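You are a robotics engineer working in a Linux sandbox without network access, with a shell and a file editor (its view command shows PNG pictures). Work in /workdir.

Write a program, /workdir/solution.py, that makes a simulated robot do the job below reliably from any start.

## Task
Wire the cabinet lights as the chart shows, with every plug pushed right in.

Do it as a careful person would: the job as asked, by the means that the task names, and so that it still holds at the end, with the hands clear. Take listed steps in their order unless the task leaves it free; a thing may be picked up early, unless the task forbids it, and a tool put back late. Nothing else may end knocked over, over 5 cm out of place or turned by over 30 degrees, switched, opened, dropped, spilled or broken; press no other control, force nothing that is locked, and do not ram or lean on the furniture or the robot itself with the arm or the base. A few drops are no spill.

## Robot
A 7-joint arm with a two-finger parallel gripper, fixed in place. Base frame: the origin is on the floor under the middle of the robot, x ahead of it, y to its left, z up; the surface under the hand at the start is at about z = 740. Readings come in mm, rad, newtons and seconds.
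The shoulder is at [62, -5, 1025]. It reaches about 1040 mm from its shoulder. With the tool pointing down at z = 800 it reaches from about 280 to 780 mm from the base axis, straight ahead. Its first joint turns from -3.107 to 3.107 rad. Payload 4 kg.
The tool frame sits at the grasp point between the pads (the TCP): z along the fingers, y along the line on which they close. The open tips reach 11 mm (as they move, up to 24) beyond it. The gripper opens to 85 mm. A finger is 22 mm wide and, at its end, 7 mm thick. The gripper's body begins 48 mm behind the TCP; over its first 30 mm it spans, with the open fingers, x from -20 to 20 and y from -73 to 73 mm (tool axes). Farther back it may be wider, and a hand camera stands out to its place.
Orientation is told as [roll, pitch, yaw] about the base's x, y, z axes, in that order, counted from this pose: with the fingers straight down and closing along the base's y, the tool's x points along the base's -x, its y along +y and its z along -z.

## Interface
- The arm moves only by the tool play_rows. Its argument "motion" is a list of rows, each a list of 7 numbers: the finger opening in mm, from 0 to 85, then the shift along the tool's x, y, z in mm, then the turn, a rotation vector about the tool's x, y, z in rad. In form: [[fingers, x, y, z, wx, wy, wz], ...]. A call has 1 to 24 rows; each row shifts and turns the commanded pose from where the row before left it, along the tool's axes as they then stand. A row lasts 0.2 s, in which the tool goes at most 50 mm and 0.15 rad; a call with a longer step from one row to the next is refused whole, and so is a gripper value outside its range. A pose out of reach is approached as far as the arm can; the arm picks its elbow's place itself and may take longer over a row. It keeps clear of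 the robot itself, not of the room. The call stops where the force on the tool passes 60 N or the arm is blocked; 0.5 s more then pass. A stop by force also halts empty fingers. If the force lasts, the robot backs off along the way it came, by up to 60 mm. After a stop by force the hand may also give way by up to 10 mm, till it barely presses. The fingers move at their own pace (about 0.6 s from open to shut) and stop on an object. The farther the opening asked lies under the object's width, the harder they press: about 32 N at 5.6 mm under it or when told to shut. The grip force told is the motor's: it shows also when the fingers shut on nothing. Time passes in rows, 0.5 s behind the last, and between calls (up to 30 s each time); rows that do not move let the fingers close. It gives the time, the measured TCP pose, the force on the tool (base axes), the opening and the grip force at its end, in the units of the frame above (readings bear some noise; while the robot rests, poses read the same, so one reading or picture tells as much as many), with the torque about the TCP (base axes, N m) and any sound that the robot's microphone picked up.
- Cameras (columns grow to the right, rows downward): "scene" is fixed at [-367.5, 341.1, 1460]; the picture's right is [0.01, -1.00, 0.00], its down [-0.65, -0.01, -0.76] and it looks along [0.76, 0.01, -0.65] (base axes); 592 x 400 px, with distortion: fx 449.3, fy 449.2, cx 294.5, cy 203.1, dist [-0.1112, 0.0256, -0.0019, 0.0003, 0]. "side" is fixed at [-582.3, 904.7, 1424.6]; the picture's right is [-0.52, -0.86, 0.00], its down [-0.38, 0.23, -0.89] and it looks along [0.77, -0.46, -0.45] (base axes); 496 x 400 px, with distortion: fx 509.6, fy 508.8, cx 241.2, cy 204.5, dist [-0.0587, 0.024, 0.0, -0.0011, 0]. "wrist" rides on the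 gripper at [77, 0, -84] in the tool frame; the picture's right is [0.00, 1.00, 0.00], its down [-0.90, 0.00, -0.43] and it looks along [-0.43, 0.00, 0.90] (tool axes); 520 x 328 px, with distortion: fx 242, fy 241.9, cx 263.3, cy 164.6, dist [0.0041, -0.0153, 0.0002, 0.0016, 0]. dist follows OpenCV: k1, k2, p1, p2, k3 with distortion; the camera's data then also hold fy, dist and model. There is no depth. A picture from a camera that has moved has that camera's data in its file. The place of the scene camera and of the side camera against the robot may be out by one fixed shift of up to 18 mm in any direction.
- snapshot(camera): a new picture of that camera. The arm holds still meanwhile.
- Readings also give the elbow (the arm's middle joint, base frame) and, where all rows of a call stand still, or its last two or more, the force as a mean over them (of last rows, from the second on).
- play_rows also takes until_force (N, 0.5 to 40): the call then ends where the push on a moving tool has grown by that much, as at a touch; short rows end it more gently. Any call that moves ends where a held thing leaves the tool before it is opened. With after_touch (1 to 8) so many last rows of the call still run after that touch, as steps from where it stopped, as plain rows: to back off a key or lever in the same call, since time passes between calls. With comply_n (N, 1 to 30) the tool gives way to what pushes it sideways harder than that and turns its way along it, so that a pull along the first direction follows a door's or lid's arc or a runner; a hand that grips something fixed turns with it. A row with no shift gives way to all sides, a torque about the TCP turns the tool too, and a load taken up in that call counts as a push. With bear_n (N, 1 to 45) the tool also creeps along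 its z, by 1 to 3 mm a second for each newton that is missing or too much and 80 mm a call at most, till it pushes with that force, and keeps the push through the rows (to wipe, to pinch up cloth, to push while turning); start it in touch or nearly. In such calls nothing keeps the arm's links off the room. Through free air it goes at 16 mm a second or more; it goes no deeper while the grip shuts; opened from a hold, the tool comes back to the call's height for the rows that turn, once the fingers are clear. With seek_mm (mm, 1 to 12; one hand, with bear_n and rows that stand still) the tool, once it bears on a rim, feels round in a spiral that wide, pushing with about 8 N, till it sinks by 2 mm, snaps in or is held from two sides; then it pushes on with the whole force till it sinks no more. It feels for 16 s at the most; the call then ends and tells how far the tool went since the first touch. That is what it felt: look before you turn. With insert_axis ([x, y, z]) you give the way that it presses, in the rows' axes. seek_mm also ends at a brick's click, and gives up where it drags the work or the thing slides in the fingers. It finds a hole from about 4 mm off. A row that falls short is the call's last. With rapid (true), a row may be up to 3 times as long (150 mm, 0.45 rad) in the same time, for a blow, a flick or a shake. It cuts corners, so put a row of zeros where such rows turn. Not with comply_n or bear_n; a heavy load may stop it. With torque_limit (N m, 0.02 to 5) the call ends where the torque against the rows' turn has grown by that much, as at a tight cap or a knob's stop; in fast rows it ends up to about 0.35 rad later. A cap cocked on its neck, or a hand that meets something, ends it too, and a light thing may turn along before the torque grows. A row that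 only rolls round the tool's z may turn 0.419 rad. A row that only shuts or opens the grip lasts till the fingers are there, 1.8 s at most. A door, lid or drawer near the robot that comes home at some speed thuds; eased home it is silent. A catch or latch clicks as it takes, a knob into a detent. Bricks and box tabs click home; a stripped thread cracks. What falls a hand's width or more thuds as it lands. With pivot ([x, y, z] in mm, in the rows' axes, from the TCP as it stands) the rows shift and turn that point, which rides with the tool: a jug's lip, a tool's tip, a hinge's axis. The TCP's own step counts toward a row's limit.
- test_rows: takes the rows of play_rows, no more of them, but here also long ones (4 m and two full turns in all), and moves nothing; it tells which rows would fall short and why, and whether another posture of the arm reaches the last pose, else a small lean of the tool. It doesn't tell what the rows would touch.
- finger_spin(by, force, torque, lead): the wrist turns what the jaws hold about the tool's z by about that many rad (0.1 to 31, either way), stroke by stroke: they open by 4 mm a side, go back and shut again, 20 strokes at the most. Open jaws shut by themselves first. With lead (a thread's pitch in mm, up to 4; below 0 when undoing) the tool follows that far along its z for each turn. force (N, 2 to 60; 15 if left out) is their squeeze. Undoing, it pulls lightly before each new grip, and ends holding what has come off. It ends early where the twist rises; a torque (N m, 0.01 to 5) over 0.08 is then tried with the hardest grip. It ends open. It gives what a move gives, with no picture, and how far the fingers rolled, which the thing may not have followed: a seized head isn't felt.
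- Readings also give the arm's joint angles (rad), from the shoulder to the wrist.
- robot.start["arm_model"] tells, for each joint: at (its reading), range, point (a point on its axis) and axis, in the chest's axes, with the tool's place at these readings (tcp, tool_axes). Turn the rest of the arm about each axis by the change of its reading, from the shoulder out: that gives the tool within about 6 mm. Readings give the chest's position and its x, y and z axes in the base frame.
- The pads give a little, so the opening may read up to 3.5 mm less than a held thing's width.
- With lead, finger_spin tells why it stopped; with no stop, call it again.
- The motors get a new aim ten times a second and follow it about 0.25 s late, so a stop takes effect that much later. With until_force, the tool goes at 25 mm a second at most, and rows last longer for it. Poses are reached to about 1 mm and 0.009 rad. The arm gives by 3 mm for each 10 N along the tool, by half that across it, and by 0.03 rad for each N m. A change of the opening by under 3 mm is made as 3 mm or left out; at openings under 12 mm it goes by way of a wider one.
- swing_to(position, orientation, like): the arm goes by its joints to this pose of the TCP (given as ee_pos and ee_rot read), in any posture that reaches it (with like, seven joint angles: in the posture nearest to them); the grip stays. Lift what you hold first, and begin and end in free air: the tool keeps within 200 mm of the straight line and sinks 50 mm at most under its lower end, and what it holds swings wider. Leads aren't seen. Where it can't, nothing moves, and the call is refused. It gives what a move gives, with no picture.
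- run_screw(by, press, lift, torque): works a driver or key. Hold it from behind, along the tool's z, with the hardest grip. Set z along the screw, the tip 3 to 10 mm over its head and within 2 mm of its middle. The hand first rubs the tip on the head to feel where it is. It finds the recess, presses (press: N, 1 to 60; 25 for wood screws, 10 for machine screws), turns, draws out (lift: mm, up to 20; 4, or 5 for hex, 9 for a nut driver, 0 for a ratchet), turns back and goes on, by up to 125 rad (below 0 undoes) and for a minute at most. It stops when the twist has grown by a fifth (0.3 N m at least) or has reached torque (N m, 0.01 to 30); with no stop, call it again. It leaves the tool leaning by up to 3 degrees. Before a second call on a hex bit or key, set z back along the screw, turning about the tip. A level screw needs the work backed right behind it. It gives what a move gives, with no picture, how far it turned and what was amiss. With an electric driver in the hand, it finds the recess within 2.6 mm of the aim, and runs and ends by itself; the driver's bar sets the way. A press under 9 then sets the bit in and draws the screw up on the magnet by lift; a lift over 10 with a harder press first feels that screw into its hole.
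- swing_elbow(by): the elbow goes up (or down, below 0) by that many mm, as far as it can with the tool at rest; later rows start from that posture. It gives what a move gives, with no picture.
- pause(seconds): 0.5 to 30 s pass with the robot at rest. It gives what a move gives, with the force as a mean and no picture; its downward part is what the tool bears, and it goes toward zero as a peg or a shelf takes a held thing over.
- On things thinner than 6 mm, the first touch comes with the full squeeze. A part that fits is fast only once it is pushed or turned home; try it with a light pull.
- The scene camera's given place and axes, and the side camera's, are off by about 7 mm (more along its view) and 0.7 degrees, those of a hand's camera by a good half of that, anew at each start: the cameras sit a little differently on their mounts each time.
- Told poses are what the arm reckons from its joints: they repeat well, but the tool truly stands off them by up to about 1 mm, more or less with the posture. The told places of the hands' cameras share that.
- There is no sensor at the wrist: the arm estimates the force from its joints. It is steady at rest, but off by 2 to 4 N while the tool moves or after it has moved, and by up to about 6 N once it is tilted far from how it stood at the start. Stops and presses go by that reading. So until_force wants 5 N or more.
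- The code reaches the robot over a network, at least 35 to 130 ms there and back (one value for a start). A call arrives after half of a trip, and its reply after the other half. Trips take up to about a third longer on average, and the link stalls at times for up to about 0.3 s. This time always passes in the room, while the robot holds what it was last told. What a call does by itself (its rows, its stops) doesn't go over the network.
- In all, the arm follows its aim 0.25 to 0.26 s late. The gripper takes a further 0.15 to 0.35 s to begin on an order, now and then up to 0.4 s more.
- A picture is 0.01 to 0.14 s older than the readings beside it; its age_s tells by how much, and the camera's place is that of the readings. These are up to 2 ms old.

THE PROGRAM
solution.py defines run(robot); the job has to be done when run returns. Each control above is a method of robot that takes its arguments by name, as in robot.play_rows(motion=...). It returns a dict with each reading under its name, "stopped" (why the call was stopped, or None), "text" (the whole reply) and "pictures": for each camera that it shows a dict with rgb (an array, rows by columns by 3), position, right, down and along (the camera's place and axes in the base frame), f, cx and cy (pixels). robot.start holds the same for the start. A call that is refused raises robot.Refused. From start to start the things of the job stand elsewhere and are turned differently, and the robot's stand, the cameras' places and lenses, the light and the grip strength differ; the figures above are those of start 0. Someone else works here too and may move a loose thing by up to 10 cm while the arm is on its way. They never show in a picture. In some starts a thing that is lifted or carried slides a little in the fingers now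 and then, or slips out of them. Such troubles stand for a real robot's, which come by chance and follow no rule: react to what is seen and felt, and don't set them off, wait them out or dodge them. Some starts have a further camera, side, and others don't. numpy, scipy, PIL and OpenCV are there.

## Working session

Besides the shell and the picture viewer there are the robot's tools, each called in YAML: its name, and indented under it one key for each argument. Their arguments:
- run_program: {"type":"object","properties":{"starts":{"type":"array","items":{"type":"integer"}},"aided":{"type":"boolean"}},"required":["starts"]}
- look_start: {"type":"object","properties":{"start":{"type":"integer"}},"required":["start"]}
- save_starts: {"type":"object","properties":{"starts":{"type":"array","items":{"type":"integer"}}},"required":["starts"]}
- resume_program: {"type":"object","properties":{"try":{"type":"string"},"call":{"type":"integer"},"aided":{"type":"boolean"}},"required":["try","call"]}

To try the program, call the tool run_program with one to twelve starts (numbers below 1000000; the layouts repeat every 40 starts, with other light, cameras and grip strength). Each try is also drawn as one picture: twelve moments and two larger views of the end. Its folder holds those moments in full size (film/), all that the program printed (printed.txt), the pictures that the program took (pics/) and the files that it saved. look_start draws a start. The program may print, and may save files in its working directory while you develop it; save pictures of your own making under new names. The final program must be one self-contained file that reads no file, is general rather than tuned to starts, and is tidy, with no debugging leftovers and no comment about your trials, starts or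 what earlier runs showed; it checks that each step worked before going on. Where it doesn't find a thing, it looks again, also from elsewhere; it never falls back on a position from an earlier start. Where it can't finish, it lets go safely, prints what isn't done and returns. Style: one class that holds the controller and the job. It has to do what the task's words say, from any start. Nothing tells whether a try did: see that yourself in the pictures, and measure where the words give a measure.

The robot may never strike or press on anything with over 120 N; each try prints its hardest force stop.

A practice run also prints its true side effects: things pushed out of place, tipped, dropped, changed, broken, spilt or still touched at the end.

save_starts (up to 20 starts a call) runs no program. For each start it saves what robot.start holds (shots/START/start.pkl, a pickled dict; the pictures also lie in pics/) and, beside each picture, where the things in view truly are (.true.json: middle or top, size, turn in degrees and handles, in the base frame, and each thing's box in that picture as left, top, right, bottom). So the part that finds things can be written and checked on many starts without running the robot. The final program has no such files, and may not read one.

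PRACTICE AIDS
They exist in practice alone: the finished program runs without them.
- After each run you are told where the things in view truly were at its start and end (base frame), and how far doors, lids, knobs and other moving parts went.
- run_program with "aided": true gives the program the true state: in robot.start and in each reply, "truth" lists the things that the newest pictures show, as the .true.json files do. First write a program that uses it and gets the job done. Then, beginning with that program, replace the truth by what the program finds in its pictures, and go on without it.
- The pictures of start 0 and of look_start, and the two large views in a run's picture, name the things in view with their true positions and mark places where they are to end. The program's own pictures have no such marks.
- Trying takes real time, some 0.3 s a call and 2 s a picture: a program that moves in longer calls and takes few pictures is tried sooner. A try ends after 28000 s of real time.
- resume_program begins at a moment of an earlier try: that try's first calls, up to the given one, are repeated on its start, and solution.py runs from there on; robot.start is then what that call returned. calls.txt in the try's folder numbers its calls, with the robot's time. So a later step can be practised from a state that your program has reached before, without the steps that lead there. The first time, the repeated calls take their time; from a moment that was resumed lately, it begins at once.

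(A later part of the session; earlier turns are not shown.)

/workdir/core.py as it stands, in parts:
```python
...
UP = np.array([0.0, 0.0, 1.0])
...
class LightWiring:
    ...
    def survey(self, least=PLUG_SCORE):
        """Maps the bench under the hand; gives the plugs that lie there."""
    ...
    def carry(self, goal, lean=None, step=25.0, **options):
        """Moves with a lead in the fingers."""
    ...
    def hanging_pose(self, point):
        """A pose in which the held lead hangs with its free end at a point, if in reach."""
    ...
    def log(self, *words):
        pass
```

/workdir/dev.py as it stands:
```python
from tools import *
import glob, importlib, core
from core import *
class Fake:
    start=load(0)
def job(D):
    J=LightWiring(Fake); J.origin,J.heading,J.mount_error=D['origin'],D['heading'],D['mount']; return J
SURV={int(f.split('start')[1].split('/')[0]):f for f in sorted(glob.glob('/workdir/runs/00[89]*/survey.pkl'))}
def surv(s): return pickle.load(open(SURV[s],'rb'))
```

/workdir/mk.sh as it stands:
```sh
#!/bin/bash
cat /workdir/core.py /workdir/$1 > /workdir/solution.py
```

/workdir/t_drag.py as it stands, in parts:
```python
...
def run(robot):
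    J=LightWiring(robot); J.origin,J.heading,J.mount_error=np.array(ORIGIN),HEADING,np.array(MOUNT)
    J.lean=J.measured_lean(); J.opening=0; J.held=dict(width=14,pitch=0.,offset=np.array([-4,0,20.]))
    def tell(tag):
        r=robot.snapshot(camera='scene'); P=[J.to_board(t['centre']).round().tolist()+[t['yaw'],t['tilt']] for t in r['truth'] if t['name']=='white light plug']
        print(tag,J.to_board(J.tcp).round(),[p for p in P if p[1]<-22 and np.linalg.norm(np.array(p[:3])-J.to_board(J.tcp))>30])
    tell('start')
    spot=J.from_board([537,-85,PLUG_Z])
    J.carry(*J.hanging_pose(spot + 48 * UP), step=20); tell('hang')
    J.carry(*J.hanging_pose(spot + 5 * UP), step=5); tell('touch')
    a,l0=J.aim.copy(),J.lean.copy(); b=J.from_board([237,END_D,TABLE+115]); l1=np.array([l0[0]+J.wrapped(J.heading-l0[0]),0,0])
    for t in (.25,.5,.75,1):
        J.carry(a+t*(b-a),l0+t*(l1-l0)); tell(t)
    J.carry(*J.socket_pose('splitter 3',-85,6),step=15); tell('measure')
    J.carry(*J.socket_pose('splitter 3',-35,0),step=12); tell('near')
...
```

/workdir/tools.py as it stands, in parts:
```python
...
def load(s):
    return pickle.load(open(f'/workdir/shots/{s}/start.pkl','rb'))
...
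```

```bash
cd /workdir && sed -n 760,1064p core.py
```

```text
            best = self.best_grip(known)
            at = (best["thing"] if best else known[-1])["at"]
            known = [plug for plug in known if np.linalg.norm(plug["at"] - at) > 100]
            grip = self.choose_grip(colour, self.survey_at(at + 40 * self.way(self.heading), 280))
            if grip:
                return self.take(grip, colour)
        for by_cord in (False, True):
            for spot in self.spots[:]:
                self.spots.append(self.spots.pop(0))
                plugs = self.survey_at(self.from_board([*spot, TABLE]), 260 if by_cord else 300)
                grip = self.cord_grip(colour) if by_cord else self.choose_grip(colour, plugs)
                if grip:
                    return self.take(grip, colour)
        raise self.Unfinished(f"no {colour} lead that can be taken was found")

    def is_stranger(self, plug):
        """Whether a plug lay there before the lead was laid down, or lies beside its own twin."""
        def alike(other):
            return other["colour"] == plug["colour"] and np.cos(other["heading"] - plug["heading"]) > 0.95

        return (any(alike(other) and self.apart(plug, other) < 15 for other in self.strangers)
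                or any(alike(other) and 25 < self.apart(plug, other) < 58 for other in self.loose))

    def take_free_end(self, colour, socket):
        """Takes the other plug of the lead that is in a socket, if it is plain which that is."""
        anchor, plugs = self.from_board([SOCKETS[socket], -30, PLUG_Z]), []
        for shift in (0, -100, 90, -200) if self.traces else ():
            seen = self.survey_at(self.traces[-1] + shift * self.board_axes()[0], 240, FAINT_SCORE)
            plugs = [old for old in plugs if all(self.apart(old, new) > 15 for new in seen)] + [
                plug for plug in seen if plug["colour"] == colour and not self.is_stranger(plug)
                and np.linalg.norm(plug["at"] - anchor) < LEAD_LENGTH]
            best = max([plug["score"] for plug in plugs], default=0)
            if best > 0.75:
                break
        plugs = [plug for plug in plugs if plug["score"] > best - 0.15]
        grip = self.best_grip(plugs)
        if len(plugs) != 1 or grip is None or grip["cost"] > 3:
            return False
        self.take(grip, colour)
        return True

    # --------------------------------------------------------------- carrying

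    def carry(self, goal, lean=None, step=25.0, **options):
        """Moves with a lead in the fingers."""
        arrived = self.move(goal, lean, step=step, **options)
        if self.reply["opening"] < 0.6 * self.held["width"]:
            self.held = None
            self.traces.append(np.r_[self.tcp[:2], PLUG_Z])
            raise self.Mishap("the lead slipped out of the fingers")
        if not arrived:
            raise self.Mishap(f"the lead couldn't be carried on ({self.reply['stopped']})")

    def hanging_pose(self, point):
        """A pose in which the held lead hangs with its free end at a point, if in reach."""
        heading = self.outward(point)
        for pitch in np.arange(0, 0.91, 0.05):
            lean = np.array([heading, pitch, 0])
            tips = point + (55 - 35 * pitch) * self.way(heading) + LEAD_LENGTH * UP
            tcp = tips - 20 * self.attitude(lean)[:, 2]
            if self.in_reach(tcp, self.attitude(lean)):
                break
        return tcp, lean

    def free_spot(self, socket):
        """The clearest place in the strip to the right of a socket, for a plug to lie in."""
        y, x = np.mgrid[-50:51:2, -50:51:2]
        patch = np.stack([x, y, 0 * x], -1)[np.hypot(x, y) < 50]
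        loops_end = max([SOCKETS[name] + 110 for name in self.plugged], default=0)

        def cost(spot):
            point = self.from_board(spot)
            near = sum(np.linalg.norm(plug["at"] - point) < 130 for plug in self.loose)
            near += sum(np.linalg.norm(place - point) < 50 for place in self.awkward)
            return (10 * self.clutter(point + patch) + 0.5 * near + abs(spot[1] - STRIP) / 200
                    + abs(spot[0] - SOCKETS[socket] - 240) / 500 + max(0, loops_end - spot[0]) / 100)

        return self.from_board(min(([SOCKETS[socket] + along, STRIP + d, PLUG_Z]
                                    for along in range(140, 301, 20) for d in (0, 15)), key=cost))

    def lay_out(self, socket):
        """Lifts the held lead clear and brings it to a socket, laying its free end in the open."""
        s, d, _ = self.to_board(self.tcp)
        if d > -20:
            s, d = np.clip(s, 520, 600) if s > 205 else np.clip(s, -160, -100), -20
        self.carry(self.aim + 95 * UP, until_force=TUG)
        self.carry(*self.hanging_pose(self.from_board([s, max(d, STRIP), TABLE + 55])),
                   until_force=TUG)
        self.loose = [plug for plug in self.loose if plug["colour"] != self.held["colour"]
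                      or self.apart(plug, self.held["thing"]) > 55]
        spot = self.free_spot(socket)
        self.strangers, self.traces = self.loose[:], [spot]
        self.log("spot", self.to_board(spot).round())
        self.carry(*self.hanging_pose(spot + 48 * UP), step=20)
        self.carry(*self.hanging_pose(spot + 5 * UP), step=5)
        self.carry(self.from_board([SOCKETS[socket], -85, TABLE + 115]),
                   (self.heading, np.clip(self.held["pitch"], 0, 0.3), 0))

    def put_down(self):
        """Lays what is held on the bench in front of the board, and takes the hand clear."""
        if self.held is not None:
            s, d, _ = self.to_board(self.tcp)
            if -80 < s < 500 or d < STRIP:
                d = STRIP
            self.rise()
            lean = (self.heading + 1.8 * self.held["backward"], np.clip(self.lean[1], 0, 0.4), 0)
            self.move(self.from_board([s, d, TRAVEL_Z]), lean, step=10, until_force=TOUCH)
            self.move([*self.aim[:2], TABLE + 34], step=10, until_force=TOUCH)
            self.traces.append(np.r_[self.tcp[:2], PLUG_Z])
            self.held = None
        self.move(self.aim, opening=max(self.opening, 24))
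        self.rise()

    # ---------------------------------------------------------------- plugging

    def measure_hold(self):
        """Sees where the plug lies in the fingers, and which pitch of the tool makes it level."""
        picture = self.look()
        camera = self.axes.T @ (picture["position"] - self.tcp)
        angles, across = np.arange(0.3, 0.95, 0.001), np.arange(-7, 7.01, 0.2)
        points = self.grid(camera[0] - (17 - camera[2]) * np.tan(angles), across, [17.0])
        colours = np.log(self.sample(picture, self.tcp + points @ self.axes.T) + 12)
        slopes = -7.6 * gaussian_filter1d(colours, 4, axis=1, order=1)
        x, z, pitch = np.meshgrid(np.arange(-18, 10, 0.25), np.arange(12, 31, 0.5),
                                  np.arange(-0.8, 0.81, 0.02), indexing="ij", sparse=True)
        before = self.held["offset"]
        score = -((x - before[0]) / 8) ** 2 - ((z - before[2]) / 3.5) ** 2 - (
            (pitch - self.held["pitch"]) / 0.6) ** 2
        for name, (along, up, inner, outer) in HELD_EDGES.items():
            slope = slopes[(abs(across) >= inner) & (abs(across) <= outer)].mean(0)
            edge = (np.maximum(slope.mean(1), 0) if name == "ridge"
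                    else np.hypot(slope.mean(1), 3 * slope.std(1)))
            seen_at = np.arctan2(camera[0] - x + along * np.cos(pitch) + up * np.sin(pitch),
                                 z - camera[2] + along * np.sin(pitch) - up * np.cos(pitch))
            score = score + 2 * np.interp(seen_at, angles, np.log(edge + 0.04))
        i, j, k = np.unravel_index(score.argmax(), score.shape)
        x, z, pitch = x.flat[i], z.flat[j], pitch.flat[k]
        self.log("hold", before.round(1), round(self.held["pitch"], 2), "->", x, z, round(pitch, 2), round(score.max() / 2, 1), self.reply["opening"])
        self.held.update(offset=np.array([x, 0, z]), pitch=pitch)
        if not (-0.3 < pitch < 0.37 and -13 < x < 2.5 + 18 * min(pitch, 0) and z < 27):
            raise self.Mishap("the plug lies badly in the fingers")

    def socket_pose(self, socket, d, lift=0.0):
        """The pose that has the held plug level, with its middle at d on the socket's axis."""
        lean = (self.heading, self.held["pitch"], 0)
        offset = self.attitude(lean) @ (self.held["offset"] * (1, 0, 1))
        return self.from_board([SOCKETS[socket], d, SOCKET_Z + lift]) - offset, lean

    def push(self, socket, lift=0.0):
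        """Pushes the held plug in; tells whether it snapped, and how far from home it seems."""
        for force in PUSHES:
            loaded = self.move(*self.socket_pose(socket, 26, lift), step=2.6, until_force=force)
            snapped = "snap" in str(self.reply.get("heard"))
            self.log("stop", force, loaded, str(self.reply["stopped"])[:44], (self.board_axes() @ self.force).round(), round(self.measured_lean()[1] - self.held["pitch"], 3))
            if loaded:
                self.move(self.tcp, step=10)
            off = (self.to_board(self.tcp + self.axes @ self.held["offset"])
                   - (SOCKETS[socket], -PLUG_FRONT, SOCKET_Z))
            self.log("push", socket, lift, "snap" if snapped else None, off.round(1), (self.board_axes() @ self.force).round(), self.reply["opening"], np.round(self.reply["joint angles"], 1))
            if snapped or off[1] < -6.5 or abs(off[2] - lift) > 4:
                break
        return snapped, np.linalg.norm(off)

    def let_go(self):
        self.held = None
        self.move(self.aim, opening=24)
        self.move(self.aim + 35 * UP, step=12)

    def insert(self, socket):
        """Brings the held plug to a socket and pushes it home."""
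        self.carry(*self.socket_pose(socket, -85, 45))
        for attempt, lift in enumerate((0, 0, 2.5, -2.5)):
            self.carry(*self.socket_pose(socket, -85, 6), step=15)
            self.measure_hold()
            self.carry(*self.socket_pose(socket, -35, lift), step=12)
            snapped, off = self.push(socket, lift)
            if snapped or (attempt >= 2 and off < 2.5) or self.reply["opening"] < 8:
                self.let_go()
                if not snapped and not self.make_sure(socket):
                    self.traces.append(self.from_board([SOCKETS[socket], -50, PLUG_Z]))
                    raise self.Mishap("the plug didn't stay in")
                self.plugged.add(socket)
                return
            self.carry(*self.socket_pose(socket, -35, lift), step=6)
        raise self.Mishap("the plug didn't find the socket")

    def plug_gap(self, bench, socket):
        """How far a socket's plug stands out from home; None if there is no plug."""
        layer = "dark" if socket in CHART[0] else "pale"
        d, across = np.mgrid[-52:-4:0.5, -13:13.1:0.5]
        points = self.from_board(np.stack([SOCKETS[socket] + across, d, 0 * d + SOCKET_Z], -1))
        cover, seen = self.at(bench, layer, points), self.at(bench, "seen", points) > 0.99
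        sight = self.board_axes() @ (points[48, 26] - bench["camera"])
        smear = 7 * sight[1::-1] / -sight[2]
        gaps, misfits = np.arange(-2, 10, 0.25), []
        for gap in gaps:
            outside = self.plug_outline(d + HOME_SEEN + gap, across, smear)
            misfits.append(np.mean((expit(-outside / 0.6) - cover)[seen] ** 2))
        gap, body = gaps[np.argmin(misfits)], seen & (d > -26) & (abs(across) < 5)
        self.log("gap", socket, gap, round(min(misfits), 3), round(float(cover[body].mean()), 2), body.sum())
        return gap if body.sum() > 100 and cover[body].mean() > 0.7 and gap < 8 else None

    def view_sockets(self, s):
        self.travel(self.from_board([s, 10, TABLE + 135]), (self.heading, 0, 0), WIDE)
        return self.bench_map(self.look(), SOCKET_Z)

    def grip_in_socket(self, socket, gap=0.0):
        """Takes hold of a plug that is in a socket."""
        lean = np.array([self.heading, 0, 0])
        at = self.from_board([SOCKETS[socket], -PLUG_FRONT - gap, SOCKET_Z])
        tcp = at - GRIP_BACK * self.way(self.heading) + (TIPS - 4) * UP
        if not (self.travel(tcp + 45 * UP, lean, 24)
                and self.move(tcp, lean, step=5, until_force=TOUCH)):
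            raise self.Mishap("the fingers didn't get round the plug")
        self.shut({"thing": {"colour": None, "at": at}, "colour": None, "lean": lean,
                   "ready": True, "backward": False}, at)

    def make_sure(self, socket):
        """Looks at a socket's plug, and presses it home if it stands out. False if none is in."""
        for _ in range(3):
            gap = self.plug_gap(self.view_sockets(SOCKETS[socket]), socket)
            if gap is None:
                return False
            if gap < 1.8:
                return True
            self.grip_in_socket(socket, gap)
            snapped, off = self.push(socket)
            self.let_go()
            if snapped or off > gap - 0.7:
                return True
        return True

    def unplug(self, socket):
        """Pulls a plug out of its socket and keeps it in the fingers."""
        self.grip_in_socket(socket)
        self.plugged.discard(socket)
        self.carry(*self.socket_pose(socket, -65), step=4)

    # ------------------------------------------------------------------ the job

    def advance(self, colour, first, second):
        """Does the next step in wiring a lead: one plug goes in, or is laid ready for that."""
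        taken, socket = self.plugged & {first, second}, first
        if taken == {first} and self.take_free_end(colour, first):
            socket = second
            self.carry(self.aim + 70 * UP)
        else:
            if taken:
                self.awkward += self.traces
                self.unplug(*taken)
            else:
                self.take_lead(colour)
            if not self.held["backward"]:
                self.lay_out(first)
        if self.held["ready"]:
            self.insert(socket)
        else:
            self.put_down()

    def connect(self, colour, first, second):
        """Wires one lead between two sockets, trying again after a mishap."""
        self.traces, self.awkward = [], []
        for _ in range(TRIES):
            if {first, second} <= self.plugged:
                return
            try:
                self.advance(colour, first, second)
            except self.Mishap as mishap:
                print(f"{colour} lead: {mishap}")
                self.log("MISHAP", mishap)
                self.put_down()
            except self.Unfinished as trouble:
                print(f"{colour} lead: {trouble}")
                return

    def inspect(self):
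        """Looks along the row of plugs, and sees to those that don't look home."""
        names = list(SOCKETS)
        for group in (names[:3], names[3:7], names[7:]):
            bench = self.view_sockets(np.mean([SOCKETS[name] for name in group]))
            for name in self.plugged & set(group):
                gap = self.plug_gap(bench, name)
                if (gap is None or gap >= 1.8) and not self.make_sure(name):
                    self.plugged.discard(name)

    def work(self):
        try:
            self.find_board()
            self.measure_board()
            for _ in range(3):
                for line in CHART:
                    self.connect(*line)
                self.inspect()
                if len(self.plugged) == len(SOCKETS):
                    break
        except (self.Unfinished, self.Mishap, self.robot.Refused) as trouble:
            print(f"Stopped: {trouble}")
            self.put_down()
        self.rise(TABLE + 220)
        for colour, first, second in CHART:
            if not {first, second} <= self.plugged:
                print(f"Not done: {colour} lead from {first} to {second}")

    def log(self, *words):
        pass
```

resume_program:
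  try: "020_start56"
  call: 200
  aided: true

```text
start 56: the program ran to its end; ended at 450 s after 17 calls; force stops 0; side effects: cl white3 lead b is still touched; picture: runs/021_start56/film.png
truly, at the start (base frame, mm): black light lead middle [196.0, 489.0, 743.0]; black light plug middle [256.0, 589.0, 747.0], turned -42.0 degrees; black light plug middle [289.0, 559.0, 747.0], turned -42.0 degrees; grey light lead middle [598.0, 86.0, 743.0]; grey light plug middle [675.0, 173.0, 747.0], turned -52.0 degrees; grey light plug middle [702.0, 138.0, 747.0], turned -52.0 degrees; white light lead middle [162.0, 675.0, 743.0]; white light plug middle [264.0, 731.0, 747.0], turned -72.0 degrees; white light plug middle [277.0, 689.0, 747.0], turned -72.0 degrees; white light lead middle [668.0, 43.0, 743.0]; white light plug middle [749.0, 127.0, 747.0], turned -55.0 degrees; white light plug middle [775.0, 90.0, 747.0], turned -55.0 degrees; white light lead middle [824.0, 22.0, 743.0]; white light plug middle [872.0, 128.0, 747.0], turned -35.0 degrees; white light plug middle [908.0, 103.0, 747.0], turned -35.0 degrees
truly, at the end (base frame, mm): black light lead middle [235.0, 404.0, 764.0]; black light plug middle [301.0, 492.0, 789.0], turned -45.0 degrees; black light plug middle [337.0, 456.0, 789.0], turned -45.0 degrees; grey light lead middle [298.0, 339.0, 774.0]; grey light plug middle [392.0, 401.0, 789.0], turned 135.0 degrees; grey light plug middle [363.0, 430.0, 789.0], turned -45.0 degrees; white light lead middle [412.0, 244.0, 771.0]; white light plug middle [503.0, 289.0, 789.0], turned 88.0 degrees; white light plug middle [418.0, 375.0, 789.0], turned -45.0 degrees; white light lead middle [417.0, 225.0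, 765.0]; white light plug middle [443.0, 350.0, 789.0], turned -45.0 degrees; white light plug middle [546.0, 247.0, 789.0], turned -45.0 degrees; white light lead middle [454.0, 153.0, 756.0]; white light plug middle [607.0, 70.0, 749.0], turned 80.0 degrees; white light plug middle [454.0, 309.0, 790.0], turned -45.0 degrees; wiring chart middle [607.0, 649.0, 873.0], turned -65.0 degrees
start [ 496.  -50. 1219.] [[320.0, -85.0, 842.0, 42.0, 21]]
hang [ 560.  -57. 1219.] [[329.0, -63.0, 869.0, -4.0, 48]]
touch [ 563.  -53. 1176.] [[630.0, -98.0, 779.0, 98.0, 26]]
0.25 [ 481.  -62. 1097.] [[516.0, -93.0, 749.0, 81.0, 83]]
0.5 [ 400.  -69. 1016.] [[515.0, -94.0, 747.0, 81.0, 90]]
0.75 [318. -77. 935.] [[514.0, -95.0, 750.0, 81.0, 102]]
1 [237. -85. 855.] [[514.0, -95.0, 749.0, 80.0, 101]]
measure [237. -90. 816.] [[514.0, -95.0, 749.0, 80.0, 101]]
near [237. -40. 809.] [[514.0, -95.0, 749.0, 80.0, 100]]
```

```bash
cd /workdir && cat lg.sh; echo ---63; grep -n -B6 -A6 "MISHAP" runs/020_start63/log.txt | grep -v " pic " | cut -c1-200 | head -30; echo ---56; grep -v " pic \| gap \| stop " runs/020_start56/log.txt | awk '$1>370 && $1<480' | cut -c1-220 | head -20; sed -n 192,204p runs/020_start56/calls.txt | cut -c1-150
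```

```text
#!/bin/bash
# lg.sh START [pattern]
f=$(ls -d /workdir/runs/*_start$1 | tail -1)
grep -v " pic " $f/log.txt | grep -E "${2:-.}" | cut -c1-${3:-190}
---63
130-530 survey [416. -67. 895.] [('w', 316.0, -120.0, -76, 0.84)]
132-535 survey [ 311. -120.  842.] [('w', 318.0, -120.0, -75, 0.81)]
133-535 grasp white [ 318. -120.  747.] [5.77 0.   0.  ] 30 31.9 0.02
134-542 shut 14.0 [-4.5 -7.5 24.9] [1.3 5.6 5.9]
135-544 note None stopped in row 3: the held thing left the tool; the commande [ 313. -120.  836.] [-0.  2. -2.]
136:544 MISHAP the lead couldn't be carried on (stopped in row 3: the held thing left the tool; the commanded pose is now the measured one)
137-544 put_down [ 313. -120.  836.] True stopped in row 3: the held thing left the tool; the commanded pose is now the measured one None 14.3 [-0.  2. -2.]
139-555 survey [313. -83. 896.] [('w', 319.0, -70.0, -29, 0.91)]
141-559 survey [316. -75. 842.] [('w', 318.0, -73.0, -26, 0.8)]
142-559 grasp white [318. -73. 747.] [6.62 0.   0.  ] 23 4.2 0.84
---56
382 spot [497. -85. 747.]
390 put_down [236. -87. 856.] True None None 14.1 [-1.  1.  1.]
400 survey [236. -87. 916.] [('w', 237.0, -71.0, 6, 0.93), ('w', 479.0, -89.0, -59, 0.91)]
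404 survey [496. -89. 916.] [('w', 476.0, -89.0, -56, 0.96), ('w', 229.0, -71.0, -27, 0.71)]
406 survey [478. -59. 936.] [('w', 477.0, -89.0, -56, 0.98), ('w', 231.0, -72.0, -18, 0.74)]
411 survey [473. -91. 841.] [('w', 477.0, -90.0, -57, 0.97)]
411 grasp white [477. -90. 747.] [6.08 0.   0.  ] 30 41.3 -0.48
417 shut 14.1 [-4.2 -0.2 19.6] [-0.8  0.5  1.8]
437 spot [537. -85. 747.]
447 hold [-4.2 -0.2 19.6] 0.0 -> -4.5 19.5 -0.02 -7.6 14.1
452 push splitter 3 0 snap [-0.5  1.9 -0.6] [-1. -1. -0.] 14.1 [ 0.3  0.9 -0.8  1.5 -2.4 -1.  -0.4]
458 survey [536. -83. 897.] [('w', 323.0, -131.0, -64, 0.7)]
461 survey [437. -83. 895.] []
464 survey [627. -83. 897.] []
468 survey [337. -82. 896.] [('w', 327.0, -130.0, -59, 0.82), ('w', 314.0, -136.0, -43, 0.57), ('g', 299.0, -153.0, -40, 0.47)]
472 survey [ 324. -132.  842.] [('g', 302.0, -150.0, -41, 0.66)]
472 MISHAP the lead doesn't lie as it was seen
472 put_down [ 324. -132.  842.] False None None 55.9 [-1.  0.  2.]
477 survey [536. -83. 896.] [('w', 323.0, -131.0, -64, 0.73)]
479 survey [436. -83. 896.] [('w', 326.0, -130.0, -62, 0.8)]
192 406.6 s snapshot
193 410.0 s play_rows
194 410.7 s play_rows
195 410.8 s snapshot
196 412.6 s play_rows
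197 415.9 s play_rows
198 417.1 s play_rows
199 421.6 s play_rows
200 436.6 s play_rows
201 437.9 s play_rows
202 440.3 s play_rows
203 444.6 s play_rows
204 445.4 s play_rows
```

```bash
cd /workdir && python3 - <<'E'
s=open('t_drag.py').read()
s=s.replace("""    J.carry(*J.hanging_pose(spot + 5 * UP), step=5); tell('touch')
""","""    J.carry(*J.hanging_pose(spot + 5 * UP), step=5); tell('touch')
    for k in range(8):
        robot.pause(seconds=0.65); tell('wait')
""").replace("for t in (.25,.5,.75,1):","for t in (1,):")
open('t_drag.py','w').write(s)
E
./mk.sh t_drag.py
```

```text
(no output)
```

resume_program:
  try: "020_start56"
  call: 200
  aided: true

```text
start 56: the program ran to its end; ended at 459 s after 27 calls; force stops 0; side effects: cl white3 lead b is still touched; picture: runs/022_start56/film.png
truly, at the start (base frame, mm): black light lead middle [196.0, 489.0, 743.0]; black light plug middle [256.0, 589.0, 747.0], turned -42.0 degrees; black light plug middle [289.0, 559.0, 747.0], turned -42.0 degrees; grey light lead middle [598.0, 86.0, 743.0]; grey light plug middle [675.0, 173.0, 747.0], turned -52.0 degrees; grey light plug middle [702.0, 138.0, 747.0], turned -52.0 degrees; white light lead middle [162.0, 675.0, 743.0]; white light plug middle [264.0, 731.0, 747.0], turned -72.0 degrees; white light plug middle [277.0, 689.0, 747.0], turned -72.0 degrees; white light lead middle [668.0, 43.0, 743.0]; white light plug middle [749.0, 127.0, 747.0], turned -55.0 degrees; white light plug middle [775.0, 90.0, 747.0], turned -55.0 degrees; white light lead middle [824.0, 22.0, 743.0]; white light plug middle [872.0, 128.0, 747.0], turned -35.0 degrees; white light plug middle [908.0, 103.0, 747.0], turned -35.0 degrees
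truly, at the end (base frame, mm): black light lead middle [235.0, 404.0, 764.0]; black light plug middle [301.0, 492.0, 789.0], turned -45.0 degrees; black light plug middle [337.0, 456.0, 789.0], turned -45.0 degrees; grey light lead middle [298.0, 339.0, 774.0]; grey light plug middle [392.0, 401.0, 789.0], turned 135.0 degrees; grey light plug middle [363.0, 430.0, 789.0], turned -45.0 degrees; white light lead middle [415.0, 242.0, 772.0]; white light plug middle [503.0, 289.0, 789.0], turned 154.0 degrees; white light plug middle [418.0, 375.0, 789.0], turned -45.0 degrees; white light lead middle [415.0, 230.0, 762.0]; white light plug middle [443.0, 350.0, 789.0], turned -45.0 degrees; white light plug middle [546.0, 247.0, 789.0], turned -45.0 degrees; white light lead middle [359.0, 210.0, 763.0]; white light plug middle [459.0, 184.0, 747.0], turned -3.0 degrees; white light plug middle [453.0, 309.0, 789.0], turned -45.0 degrees; wiring chart middle [607.0, 649.0, 873.0], turned -65.0 degrees
start [ 496.  -50. 1220.] [[321.0, -85.0, 841.0, 41.0, 20]]
hang [ 560.  -57. 1218.] [[328.0, -65.0, 867.0, -2.0, 47]]
touch [ 563.  -53. 1176.] [[348.0, -96.0, 821.0, 46.0, 16]]
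wait [ 563.  -53. 1176.] [[349.0, -97.0, 820.0, 46.0, 16]]
wait [ 563.  -53. 1176.] [[349.0, -97.0, 820.0, 46.0, 16]]
wait [ 563.  -53. 1176.] [[349.0, -97.0, 820.0, 46.0, 16]]
wait [ 563.  -53. 1176.] [[349.0, -97.0, 820.0, 46.0, 16]]
wait [ 563.  -53. 1176.] [[349.0, -97.0, 820.0, 46.0, 16]]
wait [ 563.  -53. 1176.] [[349.0, -97.0, 820.0, 46.0, 16]]
wait [ 563.  -53. 1176.] [[349.0, -97.0, 820.0, 46.0, 16]]
wait [ 563.  -53. 1176.] [[349.0, -97.0, 820.0, 46.0, 16]]
1 [236. -86. 855.] [[328.0, -120.0, 748.0, -4.0, 88]]
measure [237. -90. 815.] [[328.0, -120.0, 748.0, -3.0, 87]]
near [236. -39. 809.] [[329.0, -119.0, 747.0, -4.0, 88]]
```

```bash
cd /workdir && cat > st3.py <<'E'
import sys,glob,re,ast
import numpy as np
for R in sys.argv[1:]:
  for f in sorted(glob.glob(f'runs/{R}_start*/log.txt')):
    L=open(f).read().splitlines(); spot=None; put=None; sock=None; g0=None; lastg=None; pre=None
    for l in L:
        w=l.split()
        if w[1]=='put_down': put=l.split(']')[0].split('[')[1].split()[:2] if 'True' in l else put
        if w[1]=='grasp':
            p=[float(x) for x in l.split('[')[1].split(']')[0].split()]
            if spot is not None and sock:
                d=np.hypot(p[0]-spot[0],p[1]-spot[1])
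                if d>70: print(f.split('/')[1],sock,'spot',spot[:2],'found',p[:2],round(d),'after put',pre,'lifted from',g0)
                spot=None;sock=None
            lastg=p[:2]
        if w[1]=='spot': spot=[float(x) for x in l.split('[')[1].split(']')[0].split()]; pre=put; put=None; g0=lastg; sock=None
        if w[1]=='push' and 'snap' in l and spot is not None: sock=' '.join(w[2:4])
E
python3 st3.py 019 020
python3 - <<'E'
import pickle,glob,numpy as np
for f in sorted(glob.glob('/workdir/runs/0[12][90]_start*/survey.pkl')):
    D=pickle.load(open(f,'rb')); o,h=D['origin'],D['heading']
    P=lambda s,d:o+s*np.array([np.sin(h),-np.cos(h),0])+d*np.array([np.cos(h),np.sin(h),0])
    print(f.split('/')[3][4:],round(np.degrees(h)),[round(np.hypot(*(P(s,-85)[:2]-(60,0)))) for s in (-200,0,237,450,600,700)],end=' | ')
E
```

```text
019_start14 sensor OUT spot [367.0, -85.0] found [668.0, 125.0] 367 after put None lifted from [276.0, -79.0]
019_start2 sensor OUT spot [327.0, -85.0] found [390.0, -39.0] 78 after put None lifted from [442.0, -34.0]
019_start7 driver OUT spot [300.0, -85.0] found [481.0, 110.0] 266 after put None lifted from [-97.0, 79.0]
020_start14 sensor OUT spot [267.0, -85.0] found [160.0, -101.0] 108 after put ['490.', '110.'] lifted from [475.0, -47.0]
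020_start14 sensor OUT spot [327.0, -85.0] found [212.0, -99.0] 116 after put ['151.', '-85.'] lifted from [155.0, -87.0]
020_start52 splitter 2 spot [501.0, -85.0] found [344.0, -99.0] 158 after put ['201.', '-86.'] lifted from [440.0, -91.0]
020_start52 splitter 3 spot [517.0, -85.0] found [332.0, -143.0] 194 after put ['238.', '-86.'] lifted from [434.0, -108.0]
020_start56 splitter 3 spot [477.0, -85.0] found [258.0, -108.0] 220 after put None lifted from [477.0, -90.0]
020_start59 splitter 3 spot [537.0, -85.0] found [447.0, -95.0] 91 after put ['236.', '-85.'] lifted from [468.0, -88.0]
020_start63 splitter 3 spot [417.0, -70.0] found [318.0, -120.0] 111 after put ['235.', '-84.'] lifted from [497.0, -86.0]
start0 45 [513, 390, 352, 441, 547, 627] | start10 45 [553, 464, 460, 552, 651, 727] | start11 0 [400, 293, 318, 459, 586, 675] | start14 45 [590, 444, 349, 387, 473, 547] | start2 45 [549, 436, 403, 483, 581, 658] | start3 45 [547, 435, 402, 482, 580, 657] | start35 45 [623, 527, 500, 566, 652, 721] | start4 45 [583, 457, 397, 455, 544, 617] | start5 45 [692, 555, 457, 464, 524, 582] | start7 0 [477, 335, 283, 383, 498, 583] | start8 45 [618, 501, 446, 499, 581, 650] | start9 45 [584, 458, 397, 454, 543, 616] | start0 45 [514, 391, 352, 441, 546, 627] | start14 45 [590, 444, 349, 387, 473, 546] | start52 45 [585, 482, 453, 526, 617, 690] | start53 0 [438, 311, 297, 420, 541, 629] | start56 45 [584, 480, 450, 524, 615, 688] | start57 45 [582, 457, 397, 456, 546, 619] | start58 0 [475, 335, 286, 387, 503, 588] | start59 45 [693, 555, 457, 464, 524, 582] | start60 45 [583, 458, 398, 456, 545, 618] | start61 45 [621, 485, 400, 434, 512, 580] | start63 45 [689, 569, 498, 526, 592, 652] | start7 0 [476, 335, 283, 383, 498, 584] | 
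```

```bash
cd /workdir && cp core.py tmp/core_v4.py && cat h_chk.py && sed -n 1,30p h_data.py | cut -c1-220 && grep -h -A12 "light 3\|light 2" runs/020_start52/log.txt | grep " hold \| push \| shut " | awk '$1>430' | cut -c1-150 | head -20
```

```text
from h_data import *
import time
J=LightWiring(Fake); out=[]
t0=time.time()
for d in H:
    J.tcp,J.axes,_=d['pic']['hand']; J.look=lambda: d['pic']; J.held=dict(offset=np.array([-4,0,d['off'][2]+.5]),pitch=0.)
    try: J.measure_hold()
    except J.Mishap: pass
    o=J.held['offset']-d['off']; out.append((o[0],o[2],J.held['pitch']-d['pitch']))
out=np.array(out); print(np.median(out,0),np.percentile(abs(out),90,axis=0),(time.time()-t0)/len(H))
from dev import *
np.set_printoptions(suppress=True, linewidth=200, legacy='1.25')
H=[]
for f in sorted(glob.glob('runs/018_start*/hand.pkl')):
    for d in pickle.load(open(f,'rb')):
        d['start']=int(f.split('start')[1].split('/')[0]); 
        tcp,axes,op=d['pic']['hand']; d['off']=axes.T@(np.array(d['truth']['centre'])-tcp); d['op']=op
        H.append(d)
434 push light 2 -2.5 snap [-1.   2.1 -3. ] [-2. -3. -0.] 14.1 [ 0.2  1.1 -0.8  1.2 -2.4 -1.3 -0.1]
452 shut 14.1 [-2.5 -0.6 26.3] [-1.1  0.3 -0.1]
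575 push light 3 0 snap [-0.8  2.6 -1.6] [-3. -3. -2.] 14.1 [-0.1  0.9 -0.8  1.6 -2.4 -0.8 -0.1]
```

```bash
cd /workdir && grep " hold \| push \| shut \| grasp \| stop " runs/020_start52/log.txt | awk '$1>385 && $1<455' | cut -c1-130; python3 h_chk.py; python3 - <<'E'
from h_data import *
print(len(H),[(round(d['pitch'],2),d['off'][[0,2]].round(1).tolist()) for d in H][:30])
E
```

```text
387 grasp white [344. -99. 747.] [0.47 0.   0.  ] 30 29.5 -0.49
394 shut 14.1 [-3.6  0.7 20.4] [-0.2  0.3 -0.2]
397 hold [-3.6  0.7 20.4] 0.0 -> -5.5 21.0 -0.22 -8.3 14.1
402 stop 28.0 False stopped in row 15: the force on the tool cha [-1. -0. -0.] -0.038
402 push light 2 0 None [-0.7 -0.9 -2.2] [-1. -0. -0.] 14.1 [ 0.2  1.1 -0.7  1.1 -2.5 -1.4 -0.1]
407 stop 40.0 False stopped in row 16: the arm was blocked; the  [-0. -1. -0.] -0.122
407 push light 2 0 None [-0.7 -0.8 -1.5] [-0. -1. -0.] 14.1 [ 0.3  1.2 -0.7  1.  -2.5 -1.6 -0.1]
410 hold [-5.5  0.  21. ] -0.22 -> -5.75 21.5 -0.22 -9.0 14.1
414 stop 28.0 False stopped in row 12: the force on the tool cha [-1.  9. -8.] -0.03
414 push light 2 0 None [-0.6 -2.6 -3.3] [-1.  9. -8.] 14.1 [ 0.2  1.1 -0.7  1.1 -2.5 -1.4 -0.1]
419 stop 40.0 False stopped in row 17: the force on the tool cha [-1. -3. -1.] -0.11
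419 push light 2 0 None [-0.8 -0.5 -1.9] [-1. -3. -1.] 14.1 [ 0.2  1.1 -0.7  1.  -2.5 -1.6 -0.1]
421 hold [-5.8  0.  21.5] -0.22 -> -4.0 21.0 -0.18 -8.9 14.1
426 stop 28.0 False stopped in row 12: the force on the tool cha [-0. -1. -1.] -0.038
426 push light 2 2.5 None [ 0.3 -7.4  2.4] [-0. -1. -1.] 14.1 [ 0.2  1.1 -0.8  1.2 -2.5 -1.4 -0.1]
429 hold [-4.  0. 21.] -0.18 -> -3.75 20.5 -0.16 -9.0 14.1
434 stop 28.0 False stopped in row 15: the force on the tool cha [-2. -3. -0.] -0.018
434 push light 2 -2.5 snap [-1.   2.1 -3. ] [-2. -3. -0.] 14.1 [ 0.2  1.1 -0.8  1.2 -2.4 -1.3 -0.1]
446 grasp white [-163.  164.  747.] [0.2 0.6 0. ] 30 10.5 1.93
452 shut 14.1 [-2.5 -0.6 26.3] [-1.1  0.3 -0.1]
[-0.14666202  0.2809105   0.0001783 ] [1.23251957 0.82046791 0.03387024] 0.026194058480809947
122 [(0.0, [-0.7, 18.8]), (-0.01, [-4.6, 19.3]), (0.08, [-3.8, 21.7]), (-0.18, [-2.9, 22.9]), (-0.03, [-0.1, 19.7]), (-0.26, [-6.6, 21.1]), (0.05, [-4.8, 19.5]), (0.0, [-3.3, 21.5]), (-0.12, [-1.0, 22.3]), (-0.08, [-1.8, 20.0]), (0.29, [-6.7, 24.0]), (0.04, [-1.6, 21.9]), (0.3, [-2.6, 23.8]), (-0.04, [-1.1, 19.0]), (0.0, [-1.5, 22.4]), (0.28, [-6.5, 24.7]), (-0.11, [-4.6, 19.9]), (-0.21, [-5.9, 20.0]), (0.22, [-6.5, 23.9]), (0.23, [-5.6, 23.9]), (0.0, [-6.3, 21.3]), (-0.03, [-1.5, 19.4]), (-0.1, [-3.3, 21.0]), (0.12, [-1.4, 21.8]), (-0.04, [-1.0, 20.7]), (0.0, [-7.1, 22.0]), (0.15, [-8.3, 22.1]), (-0.14, [-3.7, 21.3]), (0.29, [-5.6, 24.1]), (0.22, [-2.9, 21.9])]
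```

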